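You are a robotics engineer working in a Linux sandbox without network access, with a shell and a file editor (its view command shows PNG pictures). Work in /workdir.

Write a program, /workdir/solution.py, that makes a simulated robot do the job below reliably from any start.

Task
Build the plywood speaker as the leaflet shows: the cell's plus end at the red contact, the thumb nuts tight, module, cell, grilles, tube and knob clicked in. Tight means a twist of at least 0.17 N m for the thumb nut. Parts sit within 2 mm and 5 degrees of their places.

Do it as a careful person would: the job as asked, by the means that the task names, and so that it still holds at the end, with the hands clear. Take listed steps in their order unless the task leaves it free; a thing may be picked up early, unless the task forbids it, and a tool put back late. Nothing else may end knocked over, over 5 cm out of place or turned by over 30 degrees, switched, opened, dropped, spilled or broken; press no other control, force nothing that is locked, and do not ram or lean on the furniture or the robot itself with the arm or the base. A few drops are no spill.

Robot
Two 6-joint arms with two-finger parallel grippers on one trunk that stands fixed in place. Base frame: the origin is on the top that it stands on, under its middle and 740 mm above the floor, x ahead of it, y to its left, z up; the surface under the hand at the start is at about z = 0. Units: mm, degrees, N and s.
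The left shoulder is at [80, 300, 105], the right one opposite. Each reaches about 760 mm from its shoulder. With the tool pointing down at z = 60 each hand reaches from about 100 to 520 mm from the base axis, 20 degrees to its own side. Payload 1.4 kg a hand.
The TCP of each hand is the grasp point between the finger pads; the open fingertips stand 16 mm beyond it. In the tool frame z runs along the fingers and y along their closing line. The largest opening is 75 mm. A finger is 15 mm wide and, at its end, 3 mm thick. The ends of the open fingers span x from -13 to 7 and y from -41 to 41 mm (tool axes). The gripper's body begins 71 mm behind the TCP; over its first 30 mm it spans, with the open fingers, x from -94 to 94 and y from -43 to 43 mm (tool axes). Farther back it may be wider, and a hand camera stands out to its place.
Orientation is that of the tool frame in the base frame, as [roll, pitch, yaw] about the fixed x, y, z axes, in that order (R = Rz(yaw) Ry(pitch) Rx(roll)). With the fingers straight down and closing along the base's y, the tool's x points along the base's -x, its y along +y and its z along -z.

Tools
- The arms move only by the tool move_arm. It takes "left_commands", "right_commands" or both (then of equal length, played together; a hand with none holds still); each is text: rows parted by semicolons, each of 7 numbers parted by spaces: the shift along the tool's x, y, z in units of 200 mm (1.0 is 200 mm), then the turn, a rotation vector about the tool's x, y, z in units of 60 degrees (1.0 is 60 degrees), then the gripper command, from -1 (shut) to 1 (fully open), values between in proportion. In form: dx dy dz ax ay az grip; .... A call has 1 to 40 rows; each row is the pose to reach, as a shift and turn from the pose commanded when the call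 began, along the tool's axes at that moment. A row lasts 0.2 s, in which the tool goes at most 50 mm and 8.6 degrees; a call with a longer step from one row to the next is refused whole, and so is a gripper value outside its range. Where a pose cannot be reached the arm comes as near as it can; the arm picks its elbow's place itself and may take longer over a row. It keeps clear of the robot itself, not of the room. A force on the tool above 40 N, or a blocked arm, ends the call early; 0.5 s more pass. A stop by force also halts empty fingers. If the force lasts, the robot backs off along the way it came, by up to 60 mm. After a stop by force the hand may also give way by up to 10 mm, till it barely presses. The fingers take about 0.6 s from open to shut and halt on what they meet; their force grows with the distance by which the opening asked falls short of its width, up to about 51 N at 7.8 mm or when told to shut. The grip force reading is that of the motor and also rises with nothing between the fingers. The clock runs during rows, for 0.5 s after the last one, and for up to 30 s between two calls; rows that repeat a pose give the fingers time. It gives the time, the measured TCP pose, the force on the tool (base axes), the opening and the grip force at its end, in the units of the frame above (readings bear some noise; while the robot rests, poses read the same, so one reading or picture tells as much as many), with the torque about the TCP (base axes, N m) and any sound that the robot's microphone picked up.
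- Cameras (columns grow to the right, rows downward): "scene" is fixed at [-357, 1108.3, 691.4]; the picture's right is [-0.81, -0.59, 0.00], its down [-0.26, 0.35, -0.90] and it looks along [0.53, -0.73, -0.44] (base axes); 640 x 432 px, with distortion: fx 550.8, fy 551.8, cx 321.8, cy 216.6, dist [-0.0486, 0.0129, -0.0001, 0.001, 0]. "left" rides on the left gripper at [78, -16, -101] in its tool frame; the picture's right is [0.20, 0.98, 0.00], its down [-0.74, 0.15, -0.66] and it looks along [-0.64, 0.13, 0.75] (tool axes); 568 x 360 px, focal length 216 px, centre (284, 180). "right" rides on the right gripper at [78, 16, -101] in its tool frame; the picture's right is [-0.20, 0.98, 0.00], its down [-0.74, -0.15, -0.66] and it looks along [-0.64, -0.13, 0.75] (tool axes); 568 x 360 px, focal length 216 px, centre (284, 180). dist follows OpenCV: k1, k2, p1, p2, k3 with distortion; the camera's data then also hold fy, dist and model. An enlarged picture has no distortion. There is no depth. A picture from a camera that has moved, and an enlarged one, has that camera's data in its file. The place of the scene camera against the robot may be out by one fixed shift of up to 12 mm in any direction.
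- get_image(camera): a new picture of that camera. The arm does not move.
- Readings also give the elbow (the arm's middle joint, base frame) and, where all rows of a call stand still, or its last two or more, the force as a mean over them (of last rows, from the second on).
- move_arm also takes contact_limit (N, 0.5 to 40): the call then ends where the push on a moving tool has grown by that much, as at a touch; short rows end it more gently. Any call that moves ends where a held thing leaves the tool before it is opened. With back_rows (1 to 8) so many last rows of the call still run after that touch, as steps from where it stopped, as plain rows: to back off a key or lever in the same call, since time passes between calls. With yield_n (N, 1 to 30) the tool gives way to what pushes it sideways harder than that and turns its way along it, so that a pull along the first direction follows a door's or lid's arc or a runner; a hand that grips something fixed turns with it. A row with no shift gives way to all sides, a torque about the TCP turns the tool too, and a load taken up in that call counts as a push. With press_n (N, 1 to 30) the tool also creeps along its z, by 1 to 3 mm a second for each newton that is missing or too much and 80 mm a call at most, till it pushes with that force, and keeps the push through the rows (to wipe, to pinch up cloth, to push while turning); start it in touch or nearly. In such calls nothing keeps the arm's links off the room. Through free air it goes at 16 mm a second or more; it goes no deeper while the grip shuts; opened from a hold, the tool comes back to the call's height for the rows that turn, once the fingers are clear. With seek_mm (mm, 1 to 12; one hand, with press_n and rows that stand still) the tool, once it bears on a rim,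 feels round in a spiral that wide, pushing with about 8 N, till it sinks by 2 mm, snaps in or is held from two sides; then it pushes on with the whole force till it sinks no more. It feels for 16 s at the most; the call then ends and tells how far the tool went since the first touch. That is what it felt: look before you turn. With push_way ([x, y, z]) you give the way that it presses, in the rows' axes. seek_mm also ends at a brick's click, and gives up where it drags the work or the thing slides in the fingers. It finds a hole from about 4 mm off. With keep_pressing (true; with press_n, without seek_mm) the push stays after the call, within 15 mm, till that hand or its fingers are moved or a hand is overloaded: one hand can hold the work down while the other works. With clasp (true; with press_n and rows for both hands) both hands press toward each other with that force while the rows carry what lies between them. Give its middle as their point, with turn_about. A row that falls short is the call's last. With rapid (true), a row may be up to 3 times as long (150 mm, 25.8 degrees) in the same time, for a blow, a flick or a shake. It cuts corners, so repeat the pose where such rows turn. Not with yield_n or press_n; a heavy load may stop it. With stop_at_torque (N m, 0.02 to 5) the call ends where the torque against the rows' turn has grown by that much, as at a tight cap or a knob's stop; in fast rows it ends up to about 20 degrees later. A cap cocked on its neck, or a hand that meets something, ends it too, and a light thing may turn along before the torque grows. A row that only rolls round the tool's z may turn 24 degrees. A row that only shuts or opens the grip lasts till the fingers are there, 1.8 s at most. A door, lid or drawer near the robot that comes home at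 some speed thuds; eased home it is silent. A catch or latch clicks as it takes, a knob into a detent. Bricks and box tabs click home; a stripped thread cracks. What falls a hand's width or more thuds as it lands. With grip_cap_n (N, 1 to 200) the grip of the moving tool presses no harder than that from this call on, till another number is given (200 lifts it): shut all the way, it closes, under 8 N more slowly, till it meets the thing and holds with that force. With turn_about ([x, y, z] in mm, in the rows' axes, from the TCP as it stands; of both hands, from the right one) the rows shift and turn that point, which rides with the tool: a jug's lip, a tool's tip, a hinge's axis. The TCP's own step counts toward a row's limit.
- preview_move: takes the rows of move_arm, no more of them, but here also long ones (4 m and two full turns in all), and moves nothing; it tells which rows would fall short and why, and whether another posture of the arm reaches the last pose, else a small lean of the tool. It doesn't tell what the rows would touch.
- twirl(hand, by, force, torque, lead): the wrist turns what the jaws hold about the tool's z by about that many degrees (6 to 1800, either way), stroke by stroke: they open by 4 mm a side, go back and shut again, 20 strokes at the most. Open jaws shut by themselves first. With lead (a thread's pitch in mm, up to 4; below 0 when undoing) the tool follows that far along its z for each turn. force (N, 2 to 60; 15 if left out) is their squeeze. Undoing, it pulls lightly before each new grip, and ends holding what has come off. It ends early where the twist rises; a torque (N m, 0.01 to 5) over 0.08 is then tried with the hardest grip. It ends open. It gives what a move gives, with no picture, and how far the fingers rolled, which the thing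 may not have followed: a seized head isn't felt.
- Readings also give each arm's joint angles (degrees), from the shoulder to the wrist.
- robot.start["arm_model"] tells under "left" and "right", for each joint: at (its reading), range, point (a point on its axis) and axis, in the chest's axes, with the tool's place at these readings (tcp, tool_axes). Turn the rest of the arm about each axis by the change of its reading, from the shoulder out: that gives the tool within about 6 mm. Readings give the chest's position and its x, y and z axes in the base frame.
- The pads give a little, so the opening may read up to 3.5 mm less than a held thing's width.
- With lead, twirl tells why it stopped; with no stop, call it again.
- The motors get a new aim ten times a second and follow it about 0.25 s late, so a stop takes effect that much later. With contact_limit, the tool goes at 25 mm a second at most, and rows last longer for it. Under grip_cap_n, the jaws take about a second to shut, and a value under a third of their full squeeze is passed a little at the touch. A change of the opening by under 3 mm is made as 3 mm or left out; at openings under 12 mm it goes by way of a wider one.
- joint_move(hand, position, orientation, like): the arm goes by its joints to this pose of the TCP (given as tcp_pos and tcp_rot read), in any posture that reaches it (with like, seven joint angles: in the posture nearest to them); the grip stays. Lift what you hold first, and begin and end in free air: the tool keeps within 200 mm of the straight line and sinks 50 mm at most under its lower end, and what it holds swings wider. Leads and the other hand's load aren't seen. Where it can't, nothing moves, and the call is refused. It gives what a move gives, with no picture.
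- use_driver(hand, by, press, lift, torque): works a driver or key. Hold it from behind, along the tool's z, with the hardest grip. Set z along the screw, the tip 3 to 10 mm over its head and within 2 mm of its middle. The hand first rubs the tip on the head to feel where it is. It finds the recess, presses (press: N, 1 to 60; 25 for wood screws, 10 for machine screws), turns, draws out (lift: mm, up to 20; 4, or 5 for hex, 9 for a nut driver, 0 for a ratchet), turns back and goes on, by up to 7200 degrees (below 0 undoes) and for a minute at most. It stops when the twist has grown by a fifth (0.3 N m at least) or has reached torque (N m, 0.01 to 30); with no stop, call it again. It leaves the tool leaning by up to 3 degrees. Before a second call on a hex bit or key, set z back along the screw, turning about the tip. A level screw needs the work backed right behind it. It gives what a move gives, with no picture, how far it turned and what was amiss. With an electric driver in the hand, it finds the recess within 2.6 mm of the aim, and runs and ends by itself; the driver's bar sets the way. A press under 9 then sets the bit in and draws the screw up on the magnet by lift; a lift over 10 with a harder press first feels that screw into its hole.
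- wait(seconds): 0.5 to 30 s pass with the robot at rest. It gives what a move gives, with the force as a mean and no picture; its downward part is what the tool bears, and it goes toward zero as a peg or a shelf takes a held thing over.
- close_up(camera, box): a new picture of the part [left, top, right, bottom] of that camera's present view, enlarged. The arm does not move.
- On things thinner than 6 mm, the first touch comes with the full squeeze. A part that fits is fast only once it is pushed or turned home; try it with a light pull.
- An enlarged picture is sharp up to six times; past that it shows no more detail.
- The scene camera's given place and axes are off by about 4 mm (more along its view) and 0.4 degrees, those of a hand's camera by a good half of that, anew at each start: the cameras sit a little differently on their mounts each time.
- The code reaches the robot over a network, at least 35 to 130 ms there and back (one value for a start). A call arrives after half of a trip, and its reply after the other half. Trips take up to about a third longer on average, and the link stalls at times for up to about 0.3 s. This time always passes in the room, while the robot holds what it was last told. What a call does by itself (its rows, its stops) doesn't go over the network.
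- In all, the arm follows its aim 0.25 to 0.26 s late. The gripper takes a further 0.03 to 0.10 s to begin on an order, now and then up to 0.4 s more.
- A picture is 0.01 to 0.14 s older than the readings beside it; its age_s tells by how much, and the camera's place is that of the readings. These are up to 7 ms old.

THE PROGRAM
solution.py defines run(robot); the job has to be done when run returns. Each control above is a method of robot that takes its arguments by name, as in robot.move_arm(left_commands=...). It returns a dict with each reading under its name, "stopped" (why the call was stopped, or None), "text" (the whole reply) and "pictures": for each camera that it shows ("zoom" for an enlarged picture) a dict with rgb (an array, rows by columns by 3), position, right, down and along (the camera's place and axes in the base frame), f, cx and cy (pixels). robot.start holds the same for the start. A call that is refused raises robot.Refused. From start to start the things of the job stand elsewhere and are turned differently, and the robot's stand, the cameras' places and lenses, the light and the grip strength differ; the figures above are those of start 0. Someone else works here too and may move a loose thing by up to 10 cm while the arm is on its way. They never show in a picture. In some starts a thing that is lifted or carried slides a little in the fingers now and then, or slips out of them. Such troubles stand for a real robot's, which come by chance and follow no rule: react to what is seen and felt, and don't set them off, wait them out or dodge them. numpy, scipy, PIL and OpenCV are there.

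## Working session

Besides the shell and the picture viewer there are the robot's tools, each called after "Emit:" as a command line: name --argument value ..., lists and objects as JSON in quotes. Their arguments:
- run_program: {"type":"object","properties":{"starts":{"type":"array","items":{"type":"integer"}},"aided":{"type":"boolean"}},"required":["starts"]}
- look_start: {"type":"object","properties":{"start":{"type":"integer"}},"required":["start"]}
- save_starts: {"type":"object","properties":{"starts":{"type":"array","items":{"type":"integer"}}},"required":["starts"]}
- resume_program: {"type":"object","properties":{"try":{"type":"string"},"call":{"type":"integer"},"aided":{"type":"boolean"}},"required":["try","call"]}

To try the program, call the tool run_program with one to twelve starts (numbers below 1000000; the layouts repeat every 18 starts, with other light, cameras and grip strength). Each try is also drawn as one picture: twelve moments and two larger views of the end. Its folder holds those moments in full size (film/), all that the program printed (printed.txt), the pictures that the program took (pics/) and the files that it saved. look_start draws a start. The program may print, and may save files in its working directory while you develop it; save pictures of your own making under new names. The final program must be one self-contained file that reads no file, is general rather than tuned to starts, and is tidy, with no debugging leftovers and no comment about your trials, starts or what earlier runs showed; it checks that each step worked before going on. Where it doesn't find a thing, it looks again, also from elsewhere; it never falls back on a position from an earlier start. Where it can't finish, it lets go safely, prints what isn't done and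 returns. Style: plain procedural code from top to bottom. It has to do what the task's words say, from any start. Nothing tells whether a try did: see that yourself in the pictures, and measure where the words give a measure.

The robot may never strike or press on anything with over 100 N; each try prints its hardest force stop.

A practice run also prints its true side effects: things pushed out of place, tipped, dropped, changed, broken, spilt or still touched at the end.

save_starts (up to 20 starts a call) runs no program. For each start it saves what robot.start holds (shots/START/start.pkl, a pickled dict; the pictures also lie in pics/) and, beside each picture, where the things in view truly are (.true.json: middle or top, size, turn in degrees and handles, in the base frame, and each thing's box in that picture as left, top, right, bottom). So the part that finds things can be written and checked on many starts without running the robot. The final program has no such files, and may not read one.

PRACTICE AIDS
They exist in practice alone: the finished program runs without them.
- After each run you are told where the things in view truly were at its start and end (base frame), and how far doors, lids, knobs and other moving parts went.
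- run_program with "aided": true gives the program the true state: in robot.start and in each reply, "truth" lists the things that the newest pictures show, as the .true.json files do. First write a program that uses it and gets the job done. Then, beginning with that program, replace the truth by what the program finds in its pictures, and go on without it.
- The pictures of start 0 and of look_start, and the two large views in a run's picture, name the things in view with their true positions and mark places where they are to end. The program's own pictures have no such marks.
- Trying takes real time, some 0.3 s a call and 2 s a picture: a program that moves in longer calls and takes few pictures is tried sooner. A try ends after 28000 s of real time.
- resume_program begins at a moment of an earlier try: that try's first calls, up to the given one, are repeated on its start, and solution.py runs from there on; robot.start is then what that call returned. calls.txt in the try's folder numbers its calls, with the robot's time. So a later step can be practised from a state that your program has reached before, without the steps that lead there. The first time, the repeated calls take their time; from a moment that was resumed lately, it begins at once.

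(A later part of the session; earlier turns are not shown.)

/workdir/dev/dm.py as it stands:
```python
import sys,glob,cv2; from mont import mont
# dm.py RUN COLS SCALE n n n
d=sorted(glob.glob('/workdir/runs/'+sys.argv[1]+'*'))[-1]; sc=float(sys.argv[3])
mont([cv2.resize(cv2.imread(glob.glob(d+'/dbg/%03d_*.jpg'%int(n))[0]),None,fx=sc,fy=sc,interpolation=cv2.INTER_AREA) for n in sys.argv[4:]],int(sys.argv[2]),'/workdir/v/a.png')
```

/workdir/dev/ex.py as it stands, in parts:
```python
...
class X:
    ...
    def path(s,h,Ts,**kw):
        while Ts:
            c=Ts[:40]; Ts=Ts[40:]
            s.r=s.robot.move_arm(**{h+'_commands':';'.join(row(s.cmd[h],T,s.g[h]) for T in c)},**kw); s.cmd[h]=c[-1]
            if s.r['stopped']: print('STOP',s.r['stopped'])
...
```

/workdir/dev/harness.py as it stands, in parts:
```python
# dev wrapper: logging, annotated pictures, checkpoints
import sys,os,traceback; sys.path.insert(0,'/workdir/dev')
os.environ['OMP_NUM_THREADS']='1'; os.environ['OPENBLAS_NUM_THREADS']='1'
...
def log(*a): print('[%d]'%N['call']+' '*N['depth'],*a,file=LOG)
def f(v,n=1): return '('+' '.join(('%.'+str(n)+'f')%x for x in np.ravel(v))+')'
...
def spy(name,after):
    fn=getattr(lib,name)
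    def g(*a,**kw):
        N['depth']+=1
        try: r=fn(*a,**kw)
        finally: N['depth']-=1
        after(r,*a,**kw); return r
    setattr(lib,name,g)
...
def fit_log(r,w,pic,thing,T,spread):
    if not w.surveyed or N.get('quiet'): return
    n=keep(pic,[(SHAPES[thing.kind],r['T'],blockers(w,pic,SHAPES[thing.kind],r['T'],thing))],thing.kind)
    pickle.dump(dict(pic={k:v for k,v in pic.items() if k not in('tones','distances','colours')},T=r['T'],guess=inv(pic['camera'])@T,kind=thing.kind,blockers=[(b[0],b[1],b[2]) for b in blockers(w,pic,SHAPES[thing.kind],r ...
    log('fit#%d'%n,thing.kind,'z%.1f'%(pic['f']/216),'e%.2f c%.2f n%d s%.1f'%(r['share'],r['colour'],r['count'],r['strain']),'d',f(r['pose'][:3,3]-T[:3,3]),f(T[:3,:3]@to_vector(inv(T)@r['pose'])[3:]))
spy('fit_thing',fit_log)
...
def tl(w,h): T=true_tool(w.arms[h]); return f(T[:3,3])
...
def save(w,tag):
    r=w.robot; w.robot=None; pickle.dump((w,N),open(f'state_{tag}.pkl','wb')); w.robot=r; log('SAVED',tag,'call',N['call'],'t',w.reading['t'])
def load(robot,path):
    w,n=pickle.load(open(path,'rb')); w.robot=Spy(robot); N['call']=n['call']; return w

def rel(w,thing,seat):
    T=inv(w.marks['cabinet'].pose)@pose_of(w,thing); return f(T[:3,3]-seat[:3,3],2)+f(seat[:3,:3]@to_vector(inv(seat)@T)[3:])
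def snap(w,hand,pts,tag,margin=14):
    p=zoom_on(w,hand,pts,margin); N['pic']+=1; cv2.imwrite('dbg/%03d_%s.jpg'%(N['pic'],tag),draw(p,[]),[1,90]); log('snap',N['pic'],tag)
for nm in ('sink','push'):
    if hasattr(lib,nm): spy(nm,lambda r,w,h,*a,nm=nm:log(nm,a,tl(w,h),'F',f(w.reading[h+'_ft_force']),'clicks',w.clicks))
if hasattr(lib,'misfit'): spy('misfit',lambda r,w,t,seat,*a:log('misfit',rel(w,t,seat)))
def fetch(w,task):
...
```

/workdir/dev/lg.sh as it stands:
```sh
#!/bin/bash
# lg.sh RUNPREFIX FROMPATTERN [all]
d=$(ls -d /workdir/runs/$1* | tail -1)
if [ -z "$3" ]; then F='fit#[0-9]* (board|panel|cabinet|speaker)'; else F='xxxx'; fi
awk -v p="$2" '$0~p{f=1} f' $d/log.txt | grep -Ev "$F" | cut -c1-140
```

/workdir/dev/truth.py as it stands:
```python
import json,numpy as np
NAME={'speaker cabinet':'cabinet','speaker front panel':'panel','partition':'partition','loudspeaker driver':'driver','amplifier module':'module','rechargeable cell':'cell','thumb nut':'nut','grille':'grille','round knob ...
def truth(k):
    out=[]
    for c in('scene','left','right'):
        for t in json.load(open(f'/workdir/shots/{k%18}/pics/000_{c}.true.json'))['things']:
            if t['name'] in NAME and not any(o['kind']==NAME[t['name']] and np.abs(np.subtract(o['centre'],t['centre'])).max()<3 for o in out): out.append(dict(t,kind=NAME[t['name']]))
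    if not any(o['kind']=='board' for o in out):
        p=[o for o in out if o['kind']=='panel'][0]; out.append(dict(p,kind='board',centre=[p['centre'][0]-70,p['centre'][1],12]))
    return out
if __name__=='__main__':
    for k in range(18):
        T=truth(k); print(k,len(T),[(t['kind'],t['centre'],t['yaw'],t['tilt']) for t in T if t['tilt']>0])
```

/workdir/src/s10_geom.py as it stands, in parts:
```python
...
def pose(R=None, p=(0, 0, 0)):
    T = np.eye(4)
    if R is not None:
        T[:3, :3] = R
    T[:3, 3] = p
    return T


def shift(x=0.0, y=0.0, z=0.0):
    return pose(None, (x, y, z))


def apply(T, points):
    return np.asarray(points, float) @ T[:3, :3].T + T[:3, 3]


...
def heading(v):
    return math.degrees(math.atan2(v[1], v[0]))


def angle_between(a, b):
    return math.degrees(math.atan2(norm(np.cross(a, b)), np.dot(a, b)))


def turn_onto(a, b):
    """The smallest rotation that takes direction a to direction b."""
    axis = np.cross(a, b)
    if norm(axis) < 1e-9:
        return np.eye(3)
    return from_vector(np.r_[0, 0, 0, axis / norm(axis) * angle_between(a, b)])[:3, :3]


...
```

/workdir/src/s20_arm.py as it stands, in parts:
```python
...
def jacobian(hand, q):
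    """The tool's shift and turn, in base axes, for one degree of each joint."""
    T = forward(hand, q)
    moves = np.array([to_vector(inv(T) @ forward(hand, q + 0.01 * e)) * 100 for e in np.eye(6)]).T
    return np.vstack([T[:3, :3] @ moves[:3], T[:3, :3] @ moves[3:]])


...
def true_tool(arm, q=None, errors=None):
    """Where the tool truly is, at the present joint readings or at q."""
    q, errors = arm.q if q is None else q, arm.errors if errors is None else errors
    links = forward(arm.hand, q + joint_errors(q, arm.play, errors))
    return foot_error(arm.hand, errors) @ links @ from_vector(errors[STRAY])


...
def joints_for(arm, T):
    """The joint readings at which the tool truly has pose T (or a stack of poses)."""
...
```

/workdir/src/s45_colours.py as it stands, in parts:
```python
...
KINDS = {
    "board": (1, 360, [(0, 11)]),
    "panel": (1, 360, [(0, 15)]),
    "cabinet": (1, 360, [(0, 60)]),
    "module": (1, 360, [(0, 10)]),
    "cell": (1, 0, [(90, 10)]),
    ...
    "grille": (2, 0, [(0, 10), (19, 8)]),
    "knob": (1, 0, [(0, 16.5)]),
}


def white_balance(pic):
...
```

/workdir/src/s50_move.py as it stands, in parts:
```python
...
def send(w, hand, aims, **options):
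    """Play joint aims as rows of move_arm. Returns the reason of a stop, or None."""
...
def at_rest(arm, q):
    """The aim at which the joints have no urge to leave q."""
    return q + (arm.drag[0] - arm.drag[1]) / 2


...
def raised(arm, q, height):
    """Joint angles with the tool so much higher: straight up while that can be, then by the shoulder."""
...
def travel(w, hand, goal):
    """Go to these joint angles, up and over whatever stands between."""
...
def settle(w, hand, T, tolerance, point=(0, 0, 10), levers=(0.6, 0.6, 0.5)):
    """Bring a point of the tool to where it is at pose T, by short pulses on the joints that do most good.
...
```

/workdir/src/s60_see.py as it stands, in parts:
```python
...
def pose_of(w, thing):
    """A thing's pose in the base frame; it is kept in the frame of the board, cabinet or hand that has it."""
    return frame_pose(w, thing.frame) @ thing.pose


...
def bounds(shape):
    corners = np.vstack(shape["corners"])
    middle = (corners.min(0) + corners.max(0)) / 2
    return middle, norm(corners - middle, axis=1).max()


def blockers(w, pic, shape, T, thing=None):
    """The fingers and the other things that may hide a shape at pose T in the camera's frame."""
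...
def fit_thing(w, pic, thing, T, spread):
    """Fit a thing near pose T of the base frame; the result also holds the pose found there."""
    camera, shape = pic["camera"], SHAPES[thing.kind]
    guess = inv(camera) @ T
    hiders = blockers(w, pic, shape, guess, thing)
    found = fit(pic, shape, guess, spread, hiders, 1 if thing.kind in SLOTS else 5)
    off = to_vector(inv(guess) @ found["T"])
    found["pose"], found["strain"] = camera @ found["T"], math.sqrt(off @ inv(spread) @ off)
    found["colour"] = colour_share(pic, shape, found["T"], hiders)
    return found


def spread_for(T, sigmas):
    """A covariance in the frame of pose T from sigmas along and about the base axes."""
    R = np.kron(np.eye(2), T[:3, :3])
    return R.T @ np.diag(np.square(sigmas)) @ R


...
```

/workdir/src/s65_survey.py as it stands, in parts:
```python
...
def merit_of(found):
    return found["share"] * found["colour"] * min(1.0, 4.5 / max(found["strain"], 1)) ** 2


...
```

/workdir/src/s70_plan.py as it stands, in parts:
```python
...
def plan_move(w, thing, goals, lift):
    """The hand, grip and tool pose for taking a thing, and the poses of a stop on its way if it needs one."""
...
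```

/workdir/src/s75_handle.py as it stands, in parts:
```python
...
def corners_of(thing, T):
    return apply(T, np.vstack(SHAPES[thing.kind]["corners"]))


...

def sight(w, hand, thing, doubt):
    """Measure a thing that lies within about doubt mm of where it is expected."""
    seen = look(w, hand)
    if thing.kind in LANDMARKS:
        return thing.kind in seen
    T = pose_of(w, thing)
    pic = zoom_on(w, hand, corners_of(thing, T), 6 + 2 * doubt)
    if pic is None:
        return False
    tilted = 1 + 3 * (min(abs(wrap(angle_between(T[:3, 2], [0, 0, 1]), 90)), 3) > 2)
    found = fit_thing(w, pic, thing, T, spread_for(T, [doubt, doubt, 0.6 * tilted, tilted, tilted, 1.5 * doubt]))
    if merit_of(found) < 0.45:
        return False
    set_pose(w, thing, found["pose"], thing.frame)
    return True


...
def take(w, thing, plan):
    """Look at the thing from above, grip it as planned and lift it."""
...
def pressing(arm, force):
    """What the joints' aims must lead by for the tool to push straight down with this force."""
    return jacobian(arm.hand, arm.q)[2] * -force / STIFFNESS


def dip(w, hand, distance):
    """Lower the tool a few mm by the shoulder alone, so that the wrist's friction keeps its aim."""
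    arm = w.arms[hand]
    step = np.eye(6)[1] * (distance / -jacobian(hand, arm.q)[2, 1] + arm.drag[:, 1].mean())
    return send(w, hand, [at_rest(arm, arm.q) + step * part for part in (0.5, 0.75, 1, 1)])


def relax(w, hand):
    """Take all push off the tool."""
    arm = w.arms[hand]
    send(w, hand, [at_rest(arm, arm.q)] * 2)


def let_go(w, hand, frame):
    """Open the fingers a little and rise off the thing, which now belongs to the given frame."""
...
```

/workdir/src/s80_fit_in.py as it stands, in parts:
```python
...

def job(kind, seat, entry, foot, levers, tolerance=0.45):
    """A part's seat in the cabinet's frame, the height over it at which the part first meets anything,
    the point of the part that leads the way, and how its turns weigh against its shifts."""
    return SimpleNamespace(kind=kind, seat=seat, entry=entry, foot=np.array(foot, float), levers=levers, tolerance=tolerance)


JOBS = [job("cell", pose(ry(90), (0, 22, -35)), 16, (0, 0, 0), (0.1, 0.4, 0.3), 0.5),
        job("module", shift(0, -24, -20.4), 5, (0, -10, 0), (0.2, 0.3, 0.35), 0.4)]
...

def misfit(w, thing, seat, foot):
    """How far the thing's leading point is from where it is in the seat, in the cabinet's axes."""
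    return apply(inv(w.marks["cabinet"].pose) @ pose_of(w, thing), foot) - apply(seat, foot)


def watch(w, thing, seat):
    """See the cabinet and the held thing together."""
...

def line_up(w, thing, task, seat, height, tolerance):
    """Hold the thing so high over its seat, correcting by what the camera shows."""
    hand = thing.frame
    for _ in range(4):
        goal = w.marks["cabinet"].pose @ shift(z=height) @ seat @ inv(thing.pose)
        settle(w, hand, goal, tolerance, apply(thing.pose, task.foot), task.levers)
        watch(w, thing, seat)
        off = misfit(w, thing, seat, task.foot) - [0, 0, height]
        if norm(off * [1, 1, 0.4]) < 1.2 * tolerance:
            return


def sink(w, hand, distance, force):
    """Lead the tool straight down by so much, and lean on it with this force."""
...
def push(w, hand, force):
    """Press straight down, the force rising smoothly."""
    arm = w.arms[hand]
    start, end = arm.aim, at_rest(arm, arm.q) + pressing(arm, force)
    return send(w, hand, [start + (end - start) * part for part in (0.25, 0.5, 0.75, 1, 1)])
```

```bash
cd /workdir; python - <<'E'
p='src/s60_see.py'; s=open(p).read()
s=s.replace('''    hiders = blockers(w, pic, shape, guess, thing)
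    found = fit(pic, shape, guess, spread, hiders, 1 if thing.kind in SLOTS else 5)
''','''    hiders = blockers(w, pic, shape, guess, thing)
    if thing.kind in ROUND:
        spread = spread * np.outer(*[[1, 1, 1, 1, 1, 0.01]] * 2)
    found = fit(pic, shape, guess, spread, hiders, 1 if thing.kind in SLOTS else 5)
''')
open(p,'w').write(s)
p='src/s45_colours.py'; s=open(p).read()
s=s.replace('''    "knob": (1, 0, [(0, 16.5)]),
}
''','''    "knob": (1, 0, [(0, 16.5)]),
}
ROUND = [kind for kind in KINDS if KINDS[kind][1] == 0]
''')
open(p,'w').write(s)
p='src/s75_handle.py'; s=open(p).read()
a=s.index('    tilted = 1 + 3'); b=s.index('    if merit_of(found) < 0.45')
s=s[:a]+'''    found = fit_thing(w, pic, thing, T, spread_for(T, [doubt, doubt, 2, 4, 4, 1.5 * doubt]))
    T = at_ease(w, thing, found["pose"])
    level = fit_thing(w, pic, thing, T, spread_for(T, [2, 2, 0.7, 0.5, 0.5, 2]))
    if level["share"] > found["share"] - 0.05 and level["strain"] < 5:
        found = dict(level, strain=found["strain"])
'''+s[b:]
s=s.replace('''def sight(w, hand, thing, doubt):''','''def at_ease(w, thing, T):
    """Pose T with the tilt of the nearest way in which such a thing rests."""
    slope = angle_between(T[:3, 2], [0, 0, 1])
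    tilt = min((tilt for tilt, _ in KINDS[thing.kind][2]), key=lambda tilt: abs(tilt - slope))
    middle = bounds(SHAPES[thing.kind])[0]
    R = turn_onto(T[:3, 2], (rz(heading(T[:3, 2])) @ ry(tilt))[:, 2]) @ T[:3, :3]
    return pose(R, apply(T, middle) - R @ middle)


def sight(w, hand, thing, doubt):''')
open(p,'w').write(s)
E
cat > solution.py <<'E'
import sys; sys.path.insert(0,'/workdir/dev')
from harness import *
def put(w,task,forces=(6,12,18,24,30,38,46)):
    th,seat=fetch(w,task); h=th.frame
    lib.line_up(w,th,task,seat,task.entry+2,task.tolerance)
    lib.dip(w,h,5); lib.relax(w,h)
    off=lib.misfit(w,th,seat,task.foot)
    lib.sink(w,h,max(off[2],0),2); lib.relax(w,h); lib.watch(w,th,seat); lib.misfit(w,th,seat,task.foot)
    c=w.clicks
    for F in forces:
        lib.push(w,h,F)
        if w.clicks>c: break
    lib.relax(w,h); lib.watch(w,th,seat); lib.misfit(w,th,seat,task.foot)
    lib.let_go(w,h,'cabinet'); lib.sight(w,h,th,2); lib.misfit(w,th,seat,task.foot); th.done=True
def run(robot):
    w=load(robot,'/workdir/runs/018_start0/state_cab.pkl'); N['pkl']=1
    put(w,JOBS[0]); save(w,'cell')
    JOBS[1].entry=8
    put(w,JOBS[1]); save(w,'module')
E
```

```text
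(no output)
```

Emit:
resume_program --try "018_start0" --call 74

```text
start 0: the program ran to its end; ended at 197 s after 75 calls; force stops 0; side effects: none; picture: runs/019_start0/film.png
truly, at the start (base frame, mm): speaker cabinet middle [260.0, 123.0, 49.0], turned -90.0 degrees; speaker front panel middle [410.0, 123.0, 24.0], turned -90.0 degrees; partition middle [340.0, 323.0, 34.0], turned -90.0 degrees; loudspeaker driver middle [448.0, 323.0, 28.0], turned -90.0 degrees; partition middle [340.0, 383.0, 34.0], turned -90.0 degrees; loudspeaker driver middle [466.0, 523.0, 21.0], turned 174.0 degrees; amplifier module middle [230.0, 328.0, 39.0], turned -90.0 degrees; rechargeable cell middle [230.0, 418.0, 22.0], turned -90.0 degrees; thumb nut middle [242.0, -172.0, 19.0], turned -127.0 degrees; thumb nut middle [306.0, -183.0, 19.0], turned -146.0 degrees; grille middle [464.0, -64.0, 16.0], turned -161.0 degrees; grille middle [492.0, -192.0, 16.0], turned 109.0 degrees; round knob middle [360.0, -160.0, 19.0], turned 16.0 degrees; folded grey t-shirt middle [364.0, -441.0, 29.0], turned -89.0 degrees; folded grey t-shirt middle [381.0, -436.0, 9.0], turned -91.0 degrees; project board middle [340.0, 123.0, 12.0], turned -90.0 degrees
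truly, at the end (base frame, mm): speaker cabinet middle [238.0, 119.0, 49.0], turned -90.0 degrees; speaker front panel middle [410.0, 123.0, 24.0], turned -90.0 degrees; partition middle [340.0, 323.0, 34.0], turned -90.0 degrees; loudspeaker driver middle [448.0, 323.0, 28.0], turned -90.0 degrees; partition middle [340.0, 383.0, 34.0], turned -90.0 degrees; loudspeaker driver middle [466.0, 523.0, 21.0], turned 174.0 degrees; amplifier module middle [214.0, 119.0, 69.0], turned -90.0 degrees; rechargeable cell middle [260.0, 119.0, 37.0], turned -91.0 degrees; thumb nut middle [242.0, -172.0, 19.0], turned -126.0 degrees; thumb nut middle [306.0, -183.0, 19.0], turned -146.0 degrees; grille middle [464.0, -64.0, 16.0], turned -161.0 degrees; grille middle [492.0, -192.0, 16.0], turned 109.0 degrees; round knob middle [360.0, -160.0, 19.0], turned 16.0 degrees; project board middle [340.0, 123.0, 12.0], turned -90.0 degrees; folded grey t-shirt middle [364.0, -441.0, 29.0], turned -89.0 degrees; folded grey t-shirt middle [381.0, -436.0, 9.0], turned -91.0 degrees
```

```bash
cd /workdir; dev/lg.sh 019 . | head -90
```

```text
[74] PLAN cell (230 421 22) left cost 7.3 lean 10 stop None t=104
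[75] travel left (231.3 422.4 65.9) q (-23 -7 125 73 91 -112) miss (0.0 -0.1 0.1 -0.0 0.4 -0.2)
[77] fit#2 cell z2.7 e0.72 c1.00 n155 s1.4 d (-0.2 -0.2 -0.7) (5.4 0.1 -0.0)
[77] fit#3 cell z2.7 e0.65 c1.00 n141 s2.0 d (0.0 0.9 0.4) (1.0 0.0 0.4)
[78] settle True tol 1.5 (0.1 1.0 0.9) (0.1 0.0 0.4)
[80] fit#5 cell z3.0 e0.72 c0.94 n155 s0.3 d (-0.2 -0.1 -0.5) (-0.1 0.0 -0.3)
[80] fit#6 cell z3.0 e0.65 c0.95 n141 s2.1 d (0.1 1.0 0.5) (0.9 0.0 0.2)
[83] settle True tol 0.8 (0.2 0.4 -0.5) (-0.0 0.2 -0.1)
[84] open_to 0 gap 16.8 force 51
[86]  fit#7 cell z2.7 e0.84 c1.00 n109 s1.1 d (-0.1 0.2 0.4) (-0.3 -0.0 0.4)
[86] held (-0.2 -0.1 10.2) z (-1.000 0.006 -0.006) gap 16.8
[87] travel left (264.7 123.7 74.0) q (52 2 115 58 96 -37) miss (0.0 0.2 -0.2 0.3 0.1 0.1)
[89]  fit#12 cell z2.2 e0.78 c1.00 n100 s1.7 d (0.1 0.3 0.5) (-0.4 -0.0 0.9)
[89] held (-0.1 0.2 10.1) z (-1.000 0.016 -0.004) gap 16.8
[91] settle True tol 0.5 (-0.1 -0.4 -0.2) (0.3 -0.2 0.3)
[93]  fit#17 cell z2.3 e0.83 c1.00 n108 s1.2 d (0.1 0.2 0.3) (-0.4 -0.0 0.6)
[93] held (-0.2 0.2 10.3) z (-1.000 0.012 -0.005) gap 16.8
[93] misfit (0.18 0.11 17.52)(0.1 0.3 0.0)
[94] dip 5 (264.8 123.6 58.7) (-1.0 0.9 0.4)
[95] misfit (-0.64 -0.06 12.75)(-0.5 1.1 0.0)
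[96] sink (np.float64(12.75108264967934), 2) (265.1 123.6 48.0) F (-1.1 -0.2 5.0) clicks 0
[99]  fit#22 cell z2.4 e0.82 c1.00 n76 s1.8 d (-0.1 0.5 0.7) (-0.3 -0.0 0.6)
[99] held (0.1 0.0 9.8) z (-1.000 0.012 -0.004) gap 16.8
[99] misfit (-0.28 0.19 1.93)(-0.3 1.1 0.0)
[100] push (6,) (264.9 122.8 47.0) F (-0.4 -0.6 3.7) clicks 0
[101]     ! move_arm None ['heard: snap'] 
[101] push (12,) (264.5 122.7 45.3) F (0.2 0.2 9.1) clicks 1
[104]  fit#27 cell z2.4 e0.82 c1.00 n74 s1.4 d (0.3 0.0 0.0) (-0.9 -0.0 0.3)
[104] held (-0.4 0.3 10.6) z (-1.000 0.008 -0.015) gap 16.8
[104] misfit (0.30 0.54 -0.37)(-0.5 0.7 -0.3)
[106] open_to 27 gap 26.9 force 0
[109] fit#31 cell z3.0 e0.83 c1.00 n119 s1.2 d (-1.1 1.0 1.6) (1.7 0.0 0.4)
[109] fit#32 cell z3.0 e0.86 c1.00 n111 s1.3 d (-0.2 1.5 0.6) (-0.3 -0.0 -0.5)
[109] misfit (-2.39 -0.37 1.98)(-0.4 -0.2 -0.4)
[109] SAVED cell call 109 t 148.3
[109] PLAN module (232 330 22) left cost 1.2 lean 0 stop None t=148
[110] travel left (231.9 330.0 93.6) q (5 -22 129 73 89 -84) miss (0.0 -0.4 -0.0 -0.0 0.1 -0.2)
[112] fit#35 module z3.6 e0.82 c0.92 n279 s0.9 d (0.7 1.6 -1.5) (-1.0 -0.1 -0.1)
[112] fit#36 module z3.6 e0.82 c0.92 n278 s1.0 d (0.1 -0.2 0.1) (-0.5 -0.2 0.0)
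[113] settle True tol 1.5 (-0.5 1.0 -0.5) (0.2 0.3 0.2)
[115] fit#39 module z3.6 e0.78 c0.97 n229 s0.4 d (-0.2 -0.4 -0.6) (-0.3 -0.1 0.1)
[115] fit#40 module z3.6 e0.77 c0.95 n228 s1.1 d (0.1 -0.2 0.1) (-0.5 -0.2 0.0)
[118] settle True tol 0.8 (-0.2 0.2 -1.0) (0.2 0.3 0.3)
[119] open_to 0 gap 12.0 force 51
[121]  fit#41 module z3.2 e0.79 c0.98 n147 s1.5 d (0.0 -1.1 0.2) (0.5 -0.0 -0.5)
[121] held (-1.4 0.0 19.8) z (-0.004 -0.000 -1.000) gap 12.0
[122] travel left (221.6 123.2 91.8) q (53 -0 112 68 88 -34) miss (-0.1 -0.2 -0.2 -0.0 -0.0 0.1)
[124]  fit#46 module z2.6 e0.79 c0.97 n148 s1.3 d (0.0 -1.2 0.1) (0.4 0.1 -0.2)
[124] held (-1.5 -0.0 19.9) z (-0.002 0.001 -1.000) gap 12.0
[129] settle True tol 0.4 (0.2 0.2 -0.0) (-0.4 0.4 -0.4)
[131]  fit#51 module z2.7 e0.79 c0.98 n147 s1.3 d (-0.0 -1.2 0.1) (0.4 0.0 -0.2)
[131] held (-1.4 -0.0 19.9) z (-0.002 0.001 -1.000) gap 12.0
[131] misfit (0.10 -0.14 10.30)(-0.3 -0.5 -0.4)
[132] dip 5 (220.8 123.9 75.5) (0.0 1.0 0.3)
[133] misfit (-0.74 -0.45 5.38)(-1.1 0.6 -0.3)
[134] sink (np.float64(5.5677381900443645), 2) (221.1 123.7 71.3) F (-0.2 0.2 6.6) clicks 1
[137]  fit#56 module z2.9 e0.78 c0.91 n145 s1.3 d (-0.0 -1.2 0.1) (0.3 0.0 -0.1)
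[137] held (-1.4 -0.0 19.9) z (-0.001 0.000 -1.000) gap 12.0
[137] misfit (-0.40 -0.03 1.65)(-0.9 0.4 -0.3)
[138] push (6,) (221.2 123.4 71.5) F (-0.5 0.6 3.8) clicks 1
[139] push (12,) (221.4 122.5 70.9) F (-0.6 0.1 9.1) clicks 1
[140] push (18,) (221.3 122.5 70.1) F (0.0 0.4 15.7) clicks 1
[141]     ! move_arm None ['heard: snap'] 
[141] push (24,) (220.6 122.6 69.1) F (-1.6 1.9 20.7) clicks 2
[144]  fit#61 module z2.9 e0.74 c0.93 n137 s1.8 d (0.1 -1.2 0.1) (0.2 -0.6 0.0)
[144] held (-1.5 0.1 19.9) z (0.001 -0.011 -1.000) gap 12.0
[144] misfit (0.03 -0.13 0.23)(-0.3 0.3 -0.2)
[146] open_to 26 gap 26.0 force 0
[149] fit#65 module z4.2 e0.79 c0.96 n258 s0.3 d (0.2 -0.2 -0.5) (-0.6 -0.3 -0.2)
[149] fit#66 module z4.2 e0.79 c0.96 n258 s0.3 d (0.0 -0.1 0.1) (-0.1 -0.1 0.0)
[149] misfit (-0.01 0.02 -0.07)(-0.1 -0.0 -0.4)
[149] SAVED module call 149 t 196.5
```

```bash
cd /workdir; python - <<'E'
s=open('solution.py').read()
s=s[:s.index('def run')]+'''def run(robot):
    w=load(robot,'/workdir/runs/019_start0/state_module.pkl'); N['pkl']=1
    put(w,JOBS[2],(6,12)); save(w,'p1')
    put(w,JOBS[3],(6,12)); save(w,'p2')
'''
open('solution.py','w').write(s)
E
sed -i "s/^    log('fit#%d'%n/    if not N.get('nofit'): log('fit#%d'%n/" dev/harness.py; sed -i "s/log(nm,a,tl(w,h)/log(nm,f(a),tl(w,h)/" dev/harness.py
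cat > dev/lg.sh <<'E'
#!/bin/bash
# lg.sh RUNPREFIX FROMPATTERN [all|fit]
d=$(ls -d /workdir/runs/$1* | tail -1)
F='fit#|\] *held'; [ "$3" = fit ] && F='fit#[0-9]* (board|panel|cabinet|speaker)'; [ "$3" = all ] && F='xxxx'
awk -v p="$2" '$0~p{f=1} f' $d/log.txt | grep -Ev "$F" | cut -c1-150
E
```

```text
(no output)
```

Emit:
resume_program --try "019_start0" --call 149

```text
start 0: the program ran to its end; ended at 291 s after 76 calls; force stops 0; side effects: none; picture: runs/020_start0/film.png
truly, at the start (base frame, mm): speaker cabinet middle [260.0, 123.0, 49.0], turned -90.0 degrees; speaker front panel middle [410.0, 123.0, 24.0], turned -90.0 degrees; partition middle [340.0, 323.0, 34.0], turned -90.0 degrees; loudspeaker driver middle [448.0, 323.0, 28.0], turned -90.0 degrees; partition middle [340.0, 383.0, 34.0], turned -90.0 degrees; loudspeaker driver middle [466.0, 523.0, 21.0], turned 174.0 degrees; amplifier module middle [230.0, 328.0, 39.0], turned -90.0 degrees; rechargeable cell middle [230.0, 418.0, 22.0], turned -90.0 degrees; thumb nut middle [242.0, -172.0, 19.0], turned -127.0 degrees; thumb nut middle [306.0, -183.0, 19.0], turned -146.0 degrees; grille middle [464.0, -64.0, 16.0], turned -161.0 degrees; grille middle [492.0, -192.0, 16.0], turned 109.0 degrees; round knob middle [360.0, -160.0, 19.0], turned 16.0 degrees; folded grey t-shirt middle [364.0, -441.0, 29.0], turned -89.0 degrees; folded grey t-shirt middle [381.0, -436.0, 9.0], turned -91.0 degrees; project board middle [340.0, 123.0, 12.0], turned -90.0 degrees
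truly, at the end (base frame, mm): speaker cabinet middle [238.0, 119.0, 49.0], turned -90.0 degrees; speaker front panel middle [410.0, 123.0, 24.0], turned -90.0 degrees; partition middle [237.0, 75.0, 48.0], turned -90.0 degrees; loudspeaker driver middle [448.0, 323.0, 28.0], turned -90.0 degrees; partition middle [236.0, 163.0, 76.0], turned -90.0 degrees; loudspeaker driver middle [466.0, 523.0, 21.0], turned 174.0 degrees; amplifier module middle [214.0, 119.0, 69.0], turned -90.0 degrees; rechargeable cell middle [260.0, 119.0, 37.0], turned -91.0 degrees; thumb nut middle [305.0, -82.0, 19.0], turned -63.0 degrees; thumb nut middle [242.0, -172.0, 19.0], turned -126.0 degrees; thumb nut middle [306.0, -183.0, 19.0], turned -146.0 degrees; grille middle [464.0, -64.0, 16.0], turned -161.0 degrees; grille middle [492.0, -192.0, 16.0], turned 109.0 degrees; bass tube middle [350.0, -82.0, 26.0], turned -90.0 degrees; round knob middle [360.0, -160.0, 19.0], turned 16.0 degrees; project board middle [340.0, 123.0, 12.0], turned -90.0 degrees
```

```bash
cd /workdir; dev/lg.sh 020 . fit | head -90
```

```text
[149] PLAN partition (342 329 57) left cost 2.1 lean 1 stop None t=196
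[150] travel left (341.8 329.2 93.0) q (-5 13 98 70 89 -3) miss (0.1 -0.2 -0.2 0.2 0.4 -0.1)
[152] fit#3 partition z2.1 e0.90 c1.00 n133 s0.6 d (0.7 0.7 -0.8) (1.0 -1.0 -0.4)
[152] fit#4 partition z2.1 e0.88 c1.00 n129 s0.5 d (-0.4 -0.1 0.1) (-0.0 -0.2 0.1)
[153] settle True tol 1.5 (-0.0 1.1 0.3) (-0.0 -0.0 0.2)
[155] fit#7 partition z2.2 e0.93 c1.00 n136 s0.5 d (0.3 0.1 -0.7) (0.3 -0.9 -0.3)
[155] fit#8 partition z2.2 e0.92 c1.00 n132 s0.7 d (-0.5 -0.1 0.2) (-0.0 -0.3 0.1)
[157] settle True tol 0.8 (-0.2 0.5 0.7) (0.0 -0.1 0.1)
[158] open_to 0 gap 3.1 force 51
[160]  fit#9 partition z2.0 e0.94 c1.00 n109 s0.2 d (-0.0 0.0 -0.1) (0.1 0.1 0.1)
[160] held (-0.1 0.0 2.7) z (-0.003 -0.001 -1.000) gap 3.1
[161] travel left (245.9 77.6 129.0) q (44 10 93 78 88 46) miss (0.0 0.6 0.0 -0.0 -0.1 0.3)
[163]  fit#14 partition z1.8 e0.85 c0.94 n98 s0.6 d (0.0 0.2 -0.0) (0.1 -0.1 0.3)
[163] held (-0.2 0.2 2.7) z (-0.001 -0.001 -1.000) gap 3.1
[169] settle True tol 0.45 (0.2 -0.0 -0.0) (0.1 0.1 0.2)
[171]  fit#19 partition z1.8 e0.84 c1.00 n97 s0.6 d (0.1 0.2 -0.0) (0.1 0.0 0.3)
[171] held (-0.2 0.2 2.7) z (-0.002 -0.002 -1.000) gap 3.1
[171] misfit (-0.23 0.47 48.06)(-0.1 0.1 0.3)
[172] dip 5 (246.4 78.5 116.8) (-1.6 1.2 -0.6)
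[173] misfit (-0.15 0.28 43.51)(-0.8 0.7 0.3)
[174] sink (43.5 2.0) (246.5 77.8 72.0) F (0.3 -0.8 7.0) clicks 2
[177]  fit#23 partition z1.8 e0.88 c1.00 n35 s0.4 d (0.0 0.1 -0.1) (-0.0 -0.1 0.2)
[177] held (-0.2 0.1 2.7) z (-0.000 0.000 -1.000) gap 3.1
[177] misfit (0.16 0.65 -1.15)(-0.6 0.5 0.1)
[178] push (6.0) (247.3 78.7 71.7) F (-0.3 -0.8 5.4) clicks 2
[179] push (12.0) (247.7 79.0 71.3) F (-0.8 -0.9 12.5) clicks 2
[182]  fit#27 partition z1.8 e0.89 c1.00 n35 s0.5 d (0.0 0.1 -0.1) (-0.0 -0.1 0.2)
[182] held (-0.2 0.1 2.7) z (0.000 0.000 -1.000) gap 3.1
[182] misfit (0.09 1.05 -1.28)(-0.4 0.4 0.2)
[184] open_to 22 gap 22.1 force 0
[187] fit#31 partition z2.2 e0.87 c1.00 n71 s0.7 d (0.0 0.1 -0.9) (-1.0 -1.9 -0.3)
[187] fit#32 partition z2.2 e0.86 c1.00 n70 s0.3 d (-0.0 0.3 -0.1) (-0.0 -0.0 0.2)
[187] misfit (-0.01 1.49 -2.15)(-0.2 0.0 0.1)
[187] SAVED p1 call 187 t 244.4
[187] PLAN partition (340 388 57) left cost 1.8 lean 1 stop None t=244
[188] travel left (338.8 389.1 90.8) q (-15 15 96 71 89 -13) miss (-0.0 -0.2 0.5 -0.4 0.7 0.1)
[190] fit#35 partition z2.1 e0.91 c1.00 n134 s0.7 d (0.7 0.6 -1.3) (0.6 -0.5 -0.6)
[190] fit#36 partition z2.1 e0.91 c1.00 n133 s0.3 d (-0.1 0.0 -0.1) (-0.1 -0.1 0.0)
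[192] settle True tol 1.5 (-0.2 -0.0 1.4) (0.3 -0.4 -0.3)
[194] fit#39 partition z2.2 e0.92 c1.00 n133 s0.6 d (-0.1 0.7 -0.6) (0.1 -0.7 -0.0)
[194] fit#40 partition z2.2 e0.92 c1.00 n132 s0.6 d (-0.4 -0.0 0.1) (-0.1 -0.3 0.1)
[196] settle True tol 0.8 (-0.1 0.3 0.5) (0.1 -0.3 0.1)
[197] open_to 0 gap 3.1 force 51
[199]  fit#41 partition z2.0 e0.92 c1.00 n104 s0.5 d (0.2 0.1 0.0) (-0.1 0.1 0.1)
[199] held (-0.3 0.1 2.5) z (-0.007 0.002 -1.000) gap 3.1
[200] travel left (242.9 165.6 131.2) q (30 -2 106 77 88 32) miss (-0.1 -0.0 0.0 -0.0 -0.6 0.1)
[202]  fit#46 partition z1.8 e0.90 c0.67 n102 s0.7 d (0.4 0.2 0.1) (-0.1 0.1 0.3)
[202] held (-0.5 0.2 2.5) z (-0.007 0.001 -1.000) gap 3.1
[204] settle True tol 0.45 (0.2 0.4 -0.1) (-0.1 0.4 0.2)
[206]  fit#51 partition z1.8 e0.91 c0.67 n103 s0.9 d (0.4 0.3 0.1) (-0.1 0.1 0.4)
[206] held (-0.5 0.3 2.4) z (-0.006 0.001 -1.000) gap 3.1
[206] misfit (-0.75 0.58 47.85)(-0.3 -0.0 0.2)
[207] settle True tol 0.45 (0.4 0.3 -0.1) (-0.2 0.4 0.2)
[209]  fit#56 partition z1.8 e0.90 c0.67 n102 s0.9 d (0.4 0.3 0.1) (-0.1 0.0 0.4)
[209] held (-0.5 0.3 2.4) z (-0.006 0.001 -1.000) gap 3.1
[209] misfit (-0.34 0.39 47.92)(-0.4 -0.1 0.2)
[210] dip 5 (243.7 166.4 115.7) (-0.8 0.0 -0.1)
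[211] misfit (-0.37 0.54 42.90)(-1.6 0.6 0.2)
[212] sink (42.9 2.0) (247.5 166.4 94.9) F (2.5 0.8 24.6) clicks 2
[215]  fit#61 partition z1.7 e0.36 c0.87 n35 s2.4 d (0.3 0.3 0.1) (0.5 0.3 -1.6)
[215]  fit#62 partition z1.7 e0.90 c1.00 n100 s3.2 d (2.8 0.2 3.5) (-0.4 20.3 -0.0)
[215] held (-3.0 0.1 -0.9) z (-0.352 -0.002 -0.936) gap 3.1
[215] misfit (0.01 9.09 27.65)(-19.0 -0.3 -0.1)
[216] push (6.0) (250.0 167.0 97.1) F (0.5 -0.6 5.5) clicks 2
[217] push (12.0) (250.3 167.4 96.8) F (0.8 -0.6 9.8) clicks 2
[220]  fit#67 partition z1.8 e0.90 c1.00 n103 s0.2 d (-0.0 -0.0 0.0) (-0.1 0.1 0.0)
[220] held (-3.0 0.1 -0.9) z (-0.354 -0.000 -0.935) gap 3.1
[220] misfit (-0.29 9.13 27.74)(-19.1 -0.4 0.1)
[222] open_to 22 gap 22.1 force 0
[225] fit#71 partition z2.3 e0.89 c1.00 n177 s1.9 d (-0.6 -0.3 -2.7) (0.3 5.3 -0.1)
[225] fit#72 partition z2.3 e0.51 c0.73 n92 s2.6 d (-3.7 0.3 -0.0) (-0.4 0.2 -3.3)
[225] misfit (0.34 8.25 25.18)(-24.4 0.1 0.1)
[225] SAVED p2 call 225 t 290.4
```

```bash
cd /workdir/dev; python -c "
from truth import truth
seen=set()
for k in (0,1,4):
  for t in truth(k):
    if t['kind'] not in seen: seen.add(t['kind']); print(t['kind'],t['size'],t['centre'],t.get('foot_top_z'),{k:v for k,v in t.items() if k not in('kind','size','centre','foot_top_z','name','yaw','tilt','box')})
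"; cat pfit.py; python dm.py 020 2 0.9 8 19 32 56
```

```text
cabinet [270.0, 104.0, 75.0] [260.0, 123.0, 49.0] [11.0, 86.0] {}
panel [270.0, 104.0, 5.0] [410.0, 123.0, 24.0] [21.0, 26.0] {}
partition [4.0, 91.0, 46.0] [340.0, 323.0, 34.0] [11.0, 57.0] {}
driver [52.0, 52.0, 34.0] [448.0, 323.0, 28.0] [11.0, 45.0] {}
module [48.0, 32.0, 40.0] [230.0, 328.0, 39.0] [19.0, 59.0] {}
cell [65.0, 18.0, 18.0] [230.0, 418.0, 22.0] [13.0, 31.0] {}
nut [22.0, 22.0, 15.0] [242.0, -172.0, 19.0] [11.0, 26.0] {}
grille [59.0, 59.0, 10.0] [464.0, -64.0, 16.0] [11.0, 21.0] {}
knob [22.0, 22.0, 16.0] [360.0, -160.0, 19.0] [11.0, 28.0] {}
board [720.0, 320.0, 24.0] [340.0, 123.0, 12.0] [0.0, 24.0] {}
tube [30.0, 30.0, 30.0] [300.0, -232.0, 26.0] [11.0, 41.0] {}
from lib import *
from scipy.spatial import cKDTree
def pfit(build,P,views,widths=(4,3,3,2,2,1.5,1.5,1,1),fixed=(),sig=3.0):
    """views: dict(pic,T,group,prior(6 sigmas),arg,blockers); the poses of one group move together (in the shape's frame)"""
    K=[k for k in P if k not in fixed]; x=np.array([P[k] for k in K],float); x0=x.copy()
    G=sorted({v['group'] for v in views}); off={g:np.zeros(6) for g in G}; pri={v['group']:np.array(v['prior'],float) for v in views}
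    mk=lambda x,v: build(SimpleNamespace(**dict(P,**dict(zip(K,x)))),*v.get('arg',()))
    for w in widths:
        n=len(K)+6*len(G); A=np.zeros((n,n)); b=np.zeros(n); tot=cnt=0
        for v in views:
            p=v['pic']; T=v['T']@from_vector(off[v['group']]); i=len(K)+6*G.index(v['group']); S=mk(x,v)
            allp=lambda S: visible_edges(dict(p,cx=1e5,cy=1e5,rgb=np.broadcast_to(0,(200000,200000,3))),dict(S,solids=[]),T)
            pts,tan=allp(S); vis,_=visible_edges(p,S,T,v.get('blockers',()))
            if len(vis)<3: continue
            idx=cKDTree(pts).query(vis)[1]
            uv,nm,mo=linearise(p,T,pts[idx],tan[idx]); rows=np.einsum('ni,nij->nj',nm,mo)
            J=np.zeros((len(idx),n)); J[:,i:i+6]=rows
            for j in range(len(K)):
                for e in(.002,-.002):
                    pj=allp(mk(x+e*np.eye(len(K))[j],v))[0]
                    if len(pj)==len(pts): J[:,j]=((pj[idx]-pts[idx])/e*rows[:,:3]).sum(1); break
            o,st=edge_offsets(p,uv,nm,int(3*w+2)); m=st*np.exp(-.5*(o/w)**2); tot+=m.max(1).sum(); cnt+=len(m); m/=m.sum(1,keepdims=True)+.15
            A+=(J.T*m.sum(1))@J/w**2; b+=J.T@(m*o).sum(1)/w**2
        W=np.r_[np.full(len(K),sig),np.concatenate([pri[g] for g in G])]**-2.0; cur=np.r_[x-x0,np.concatenate([off[g] for g in G])]
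        d=np.linalg.solve(A+np.diag(W),b-W*cur); x+=d[:len(K)]
        for k,g in enumerate(G): off[g]=off[g]+d[len(K)+6*k:len(K)+6*k+6]
    print({k:round(float(v),2) for k,v in zip(K,x)},'share %.2f'%(tot/cnt))
    for v in views: v['fit']=v['T']@from_vector(off[v['group']]); v['shape']=mk(x,v)
    return dict(P,**dict(zip(K,x))),off
```

View /workdir/v/a.png

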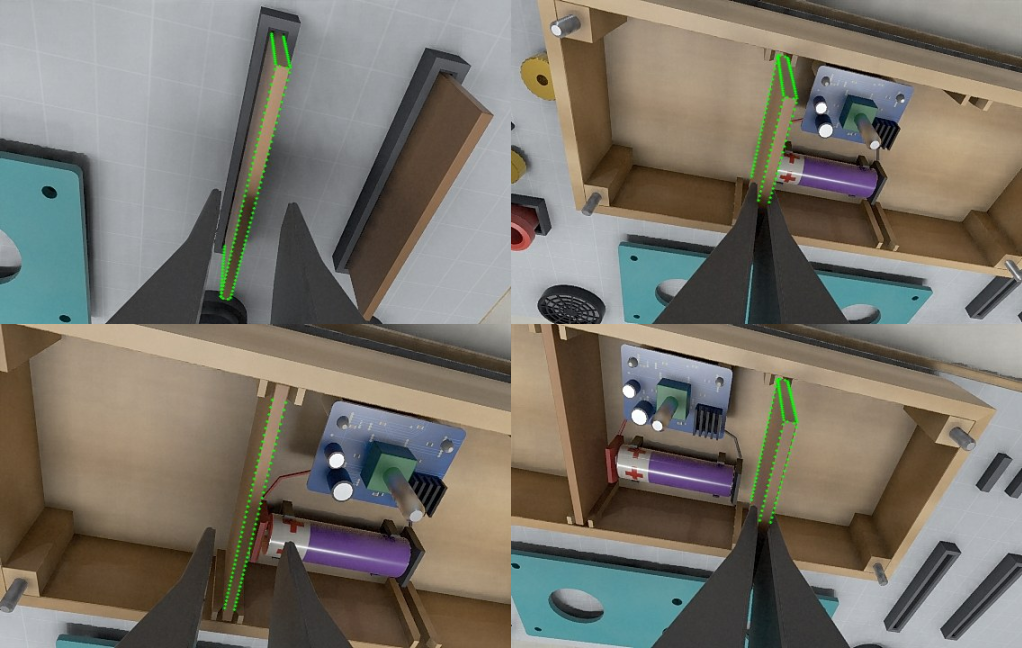

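```bash
cd /workdir; python - <<'E'
p='src/s80_fit_in.py'; s=open(p).read()
s=s[:s.index('def line_up')]+'''def tool_for(w, thing, seat, height):
    """The tool's pose when the held thing is so high over its seat."""
    return w.marks["cabinet"].pose @ shift(z=height) @ seat @ inv(thing.pose)


def line_up(w, thing, task, seat):
    """Hold the thing where a short swing of the shoulder takes it into its opening, correcting by sight."""
    hand, arm = thing.frame, w.arms[thing.frame]
    swing = np.eye(6)[1] * 2.5 / jacobian(hand, arm.q)[2, 1]
    foot = apply(thing.pose, task.foot)
    for n in range(5):
        goal = true_tool(arm, joints_for(arm, tool_for(w, thing, seat, task.entry)) + swing)
        if n and norm((apply(goal, foot) - apply(true_tool(arm), foot)) * [1, 1, 0.4]) < task.tolerance:
            return
        settle(w, hand, goal, task.tolerance, foot, task.levers)
        watch(w, thing, seat)


def led_by(arm, step):
    """A step of the joints with the lead that their friction asks for."""
    return step + np.clip(step / 0.3, -1, 1) * arm.drag.mean(0)


def sink(w, hand, T, force):
    """Lead the tool down to pose T, and lean on it with this force."""
    arm = w.arms[hand]
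    step = joints_for(arm, T) - arm.q
    lead = led_by(arm, step) - step + pressing(arm, force)
    parts = np.linspace(0, 1, int(norm(T[:3, 3] - true_tool(arm)[:3, 3]) / 4) + 3)[1:]
    send(w, hand, [at_rest(arm, arm.q) + step * part + lead * min(2 * part, 1) for part in [*parts, 1]])


def shake(w, hand, size, force):
    """Bearing down lightly, move the tool a little to and fro, so that the thing finds its opening."""
    arm, aims = w.arms[hand], []
    middle, J = at_rest(arm, arm.q) + pressing(arm, force), jacobian(hand, arm.q)
    for way in ([1, 0, 0, 0, 0, 0], [0, 1, 0, 0, 0, 0], [0.7, 0.7, 0, 0, 0, 0.4], [0.7, -0.7, 0, 0, 0, -0.4]):
        step = led_by(arm, np.linalg.solve(J, np.multiply(way, size)))
        aims += [middle + step * part for part in (0.8, 1, -0.8, -1)]
    send(w, hand, aims + [middle] * 2)


def push(w, hand, force):
    """Press straight down, the force rising smoothly."""
    arm = w.arms[hand]
    start, end = arm.aim, at_rest(arm, arm.q) + pressing(arm, force)
    send(w, hand, [start + (end - start) * part for part in (0.25, 0.5, 0.75, 1, 1)])


def lower_in(w, thing, task, seat):
    """Lead the lined-up thing down till it bears on its seat, shaking it where it catches."""
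    hand, shakes = thing.frame, 0
    dip(w, hand, 5)
    for _ in range(14):
        height = misfit(w, thing, seat, task.foot)[2]
        if height < task.proud + 0.5:
            break
        step = min(height + 1, 4 if height > task.entry - 7 else 14)
        sink(w, hand, tool_for(w, thing, seat, height - step), 1.5)
        reached = misfit(w, thing, seat, task.foot)[2]
        if reached > max(height - 0.5 * step, task.proud + 0.5):
            if shakes == 3:
                break
            shakes += 1
            shake(w, hand, 0.2 + 0.5 * shakes, 3)
    relax(w, hand)
    watch(w, thing, seat)
    return misfit(w, thing, seat, task.foot)[2] < task.proud + 1.5
'''
s=s.replace('''def job(kind, seat, entry, foot, levers, tolerance=0.45):
    """A part's seat in the cabinet's frame, the height over it at which the part first meets anything,
    the point of the part that leads the way, and how its turns weigh against its shifts."""
    return SimpleNamespace(kind=kind, seat=seat, entry=entry, foot=np.array(foot, float), levers=levers, tolerance=tolerance)
''','''def job(kind, seat, entry, proud, foot, levers, tolerance=0.45):
    """A part's seat in the cabinet's frame, the heights over it at which the part first meets anything and at
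    which it rests till it is pressed, the point that leads the way, and how turns weigh against shifts."""
    return SimpleNamespace(kind=kind, seat=seat, entry=entry, proud=proud, foot=np.array(foot, float), levers=levers,
                           tolerance=tolerance)
''')
a=s.index('JOBS = ['); b=s.index('def misfit')
s=s[:a]+'''JOBS = [job("cell", pose(ry(90), (0, 22, -35)), 16, 3, (0, 0, 0), (0.1, 0.4, 0.3), 0.5),
        job("module", shift(0, -24, -20.4), 5, 2, (0, -10, 0), (0.2, 0.3, 0.35), 0.4)]
JOBS += [job("partition", shift(x, 0, 0), 45, 0, (0, 0, -46), (0.6, 0.3, 0.5), 0.35) for x in (44, -44)]
JOBS += [job("panel", shift(0, 0, 5), 16, 0, (0, 0, -5), (0.5, 0.8, 2.0), 0.6)]
JOBS += [job("nut", shift(123 * a, 40 * b, 20), 10, 0, (0, 0, -15), (0.3, 0.3, 0.02)) for a, b in CORNERS]
JOBS += [job("driver", shift(x, 0, 11), 28, 0, (0, 0, -20), (0.4, 0.4, 0.02), 0.8) for x in (84, -84)]
JOBS += [job("grille", shift(x, 0, 15), 6, 2, (0, 0, -10), (0.5, 0.5, 0.02)) for x in (84, -84)]
JOBS += [job("knob", shift(0, -24, 23), 12, 2, (0, 0, -16), (0.3, 0.3, 0.02)),
         job("tube", shift(0, 22, 12), 23, 2, (0, 0, -30), (0.3, 0.3, 0.02))]


'''+s[b:]
open(p,'w').write(s)
p='dev/harness.py'; s=open(p).read()
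s=s.replace("for nm in ('sink','push'):","for nm in ('sink','push','shake'):").replace("log(nm,f(a),tl(w,h)","log(nm,f([x for x in a if np.ndim(x)==0]),tl(w,h)")
s=s.replace("if hasattr(lib,'misfit'): spy('misfit',lambda r,w,t,seat,*a:log('misfit',rel(w,t,seat)))","spy('watch',lambda r,w,t,seat,*a:log('watch',rel(w,t,seat)))\nspy('lower_in',lambda r,*a:log('lower_in',r))")
s+='''
def put(w,task,forces=(6,12,18,24,30,38,46)):
    th,seat=fetch(w,task); h=th.frame
    lib.line_up(w,th,task,seat); ok=lib.lower_in(w,th,task,seat); c=w.clicks
    if not ok: snap(w,h,corners_of(th,pose_of(w,th)),'stuck'); return th,seat
    for F in forces:
        lib.push(w,h,F)
        if w.clicks>c: break
    lib.relax(w,h); lib.watch(w,th,seat)
    lib.let_go(w,h,'cabinet'); lib.sight(w,h,th,2); log('FINAL',th.kind,rel(w,th,seat)); th.done=True; return th,seat
'''
open(p,'w').write(s)
E
cat > solution.py <<'E'
import sys; sys.path.insert(0,'/workdir/dev')
from harness import *
def run(robot):
    w=load(robot,'/workdir/runs/020_start0/state_p1.pkl'); N['pkl']=1
    put(w,JOBS[3],(6,)); save(w,'p2')
    th=w.marks['panel']; task=JOBS[4]; cab=w.marks['cabinet']
    plan=lib.plan_move(w,th,[cab.pose@task.seat],task.entry+4); lib.take(w,th,plan); h=th.frame; save(w,'panelheld')
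    lib.travel(w,h,raised(w.arms[h],joints_for(w.arms[h],tool_for(w,th,task.seat,25)),3))
    lib.watch(w,th,task.seat)
E
```

```text
(no output)
```

Emit:
resume_program --try "020_start0" --call 187

```text
start 0: the program crashed; ended at 317 s after 48 calls; force stops 0; side effects: sp panel is still touched; picture: runs/021_start0/film.png
truly, at the start (base frame, mm): speaker cabinet middle [260.0, 123.0, 49.0], turned -90.0 degrees; speaker front panel middle [410.0, 123.0, 24.0], turned -90.0 degrees; partition middle [340.0, 323.0, 34.0], turned -90.0 degrees; loudspeaker driver middle [448.0, 323.0, 28.0], turned -90.0 degrees; partition middle [340.0, 383.0, 34.0], turned -90.0 degrees; loudspeaker driver middle [466.0, 523.0, 21.0], turned 174.0 degrees; amplifier module middle [230.0, 328.0, 39.0], turned -90.0 degrees; rechargeable cell middle [230.0, 418.0, 22.0], turned -90.0 degrees; thumb nut middle [242.0, -172.0, 19.0], turned -127.0 degrees; thumb nut middle [306.0, -183.0, 19.0], turned -146.0 degrees; grille middle [464.0, -64.0, 16.0], turned -161.0 degrees; grille middle [492.0, -192.0, 16.0], turned 109.0 degrees; round knob middle [360.0, -160.0, 19.0], turned 16.0 degrees; folded grey t-shirt middle [364.0, -441.0, 29.0], turned -89.0 degrees; folded grey t-shirt middle [381.0, -436.0, 9.0], turned -91.0 degrees; project board middle [340.0, 123.0, 12.0], turned -90.0 degrees
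truly, at the end (base frame, mm): speaker cabinet middle [238.0, 119.0, 49.0], turned -90.0 degrees; speaker front panel middle [236.0, 119.0, 103.0], turned -89.0 degrees; partition middle [237.0, 75.0, 48.0], turned -90.0 degrees; loudspeaker driver middle [448.0, 323.0, 28.0], turned -90.0 degrees; partition middle [237.0, 194.0, 27.0], turned -97.0 degrees; loudspeaker driver middle [466.0, 523.0, 21.0], turned 174.0 degrees; amplifier module middle [214.0, 119.0, 69.0], turned -90.0 degrees; thumb nut middle [242.0, -172.0, 19.0], turned -126.0 degrees; thumb nut middle [306.0, -183.0, 19.0], turned -146.0 degrees; grille middle [464.0, -64.0, 16.0], turned -161.0 degrees; grille middle [492.0, -192.0, 16.0], turned 109.0 degrees; round knob middle [360.0, -160.0, 19.0], turned 16.0 degrees; project board middle [340.0, 123.0, 12.0], turned -90.0 degrees; folded grey t-shirt middle [364.0, -441.0, 29.0], turned -89.0 degrees; folded grey t-shirt middle [381.0, -436.0, 9.0], turned -91.0 degrees; banana plug middle [154.0, -502.0, 6.0], turned 0.0 degrees
Traceback (most recent call last):
  File "solution.py", line 9, in run
    lib.watch(w,th,task.seat)
    ~~~~~~~~~^^^^^^^^^^^^^^^^
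  File "/workdir/dev/harness.py", line 23, in g
    try: r=fn(*a,**kw)
           ~~^^^^^^^^^
  File "/workdir/src/s80_fit_in.py", line 33, in watch
    raise Trouble("the cabinet is not where it was")
lib.Trouble: the cabinet is not where it was
```

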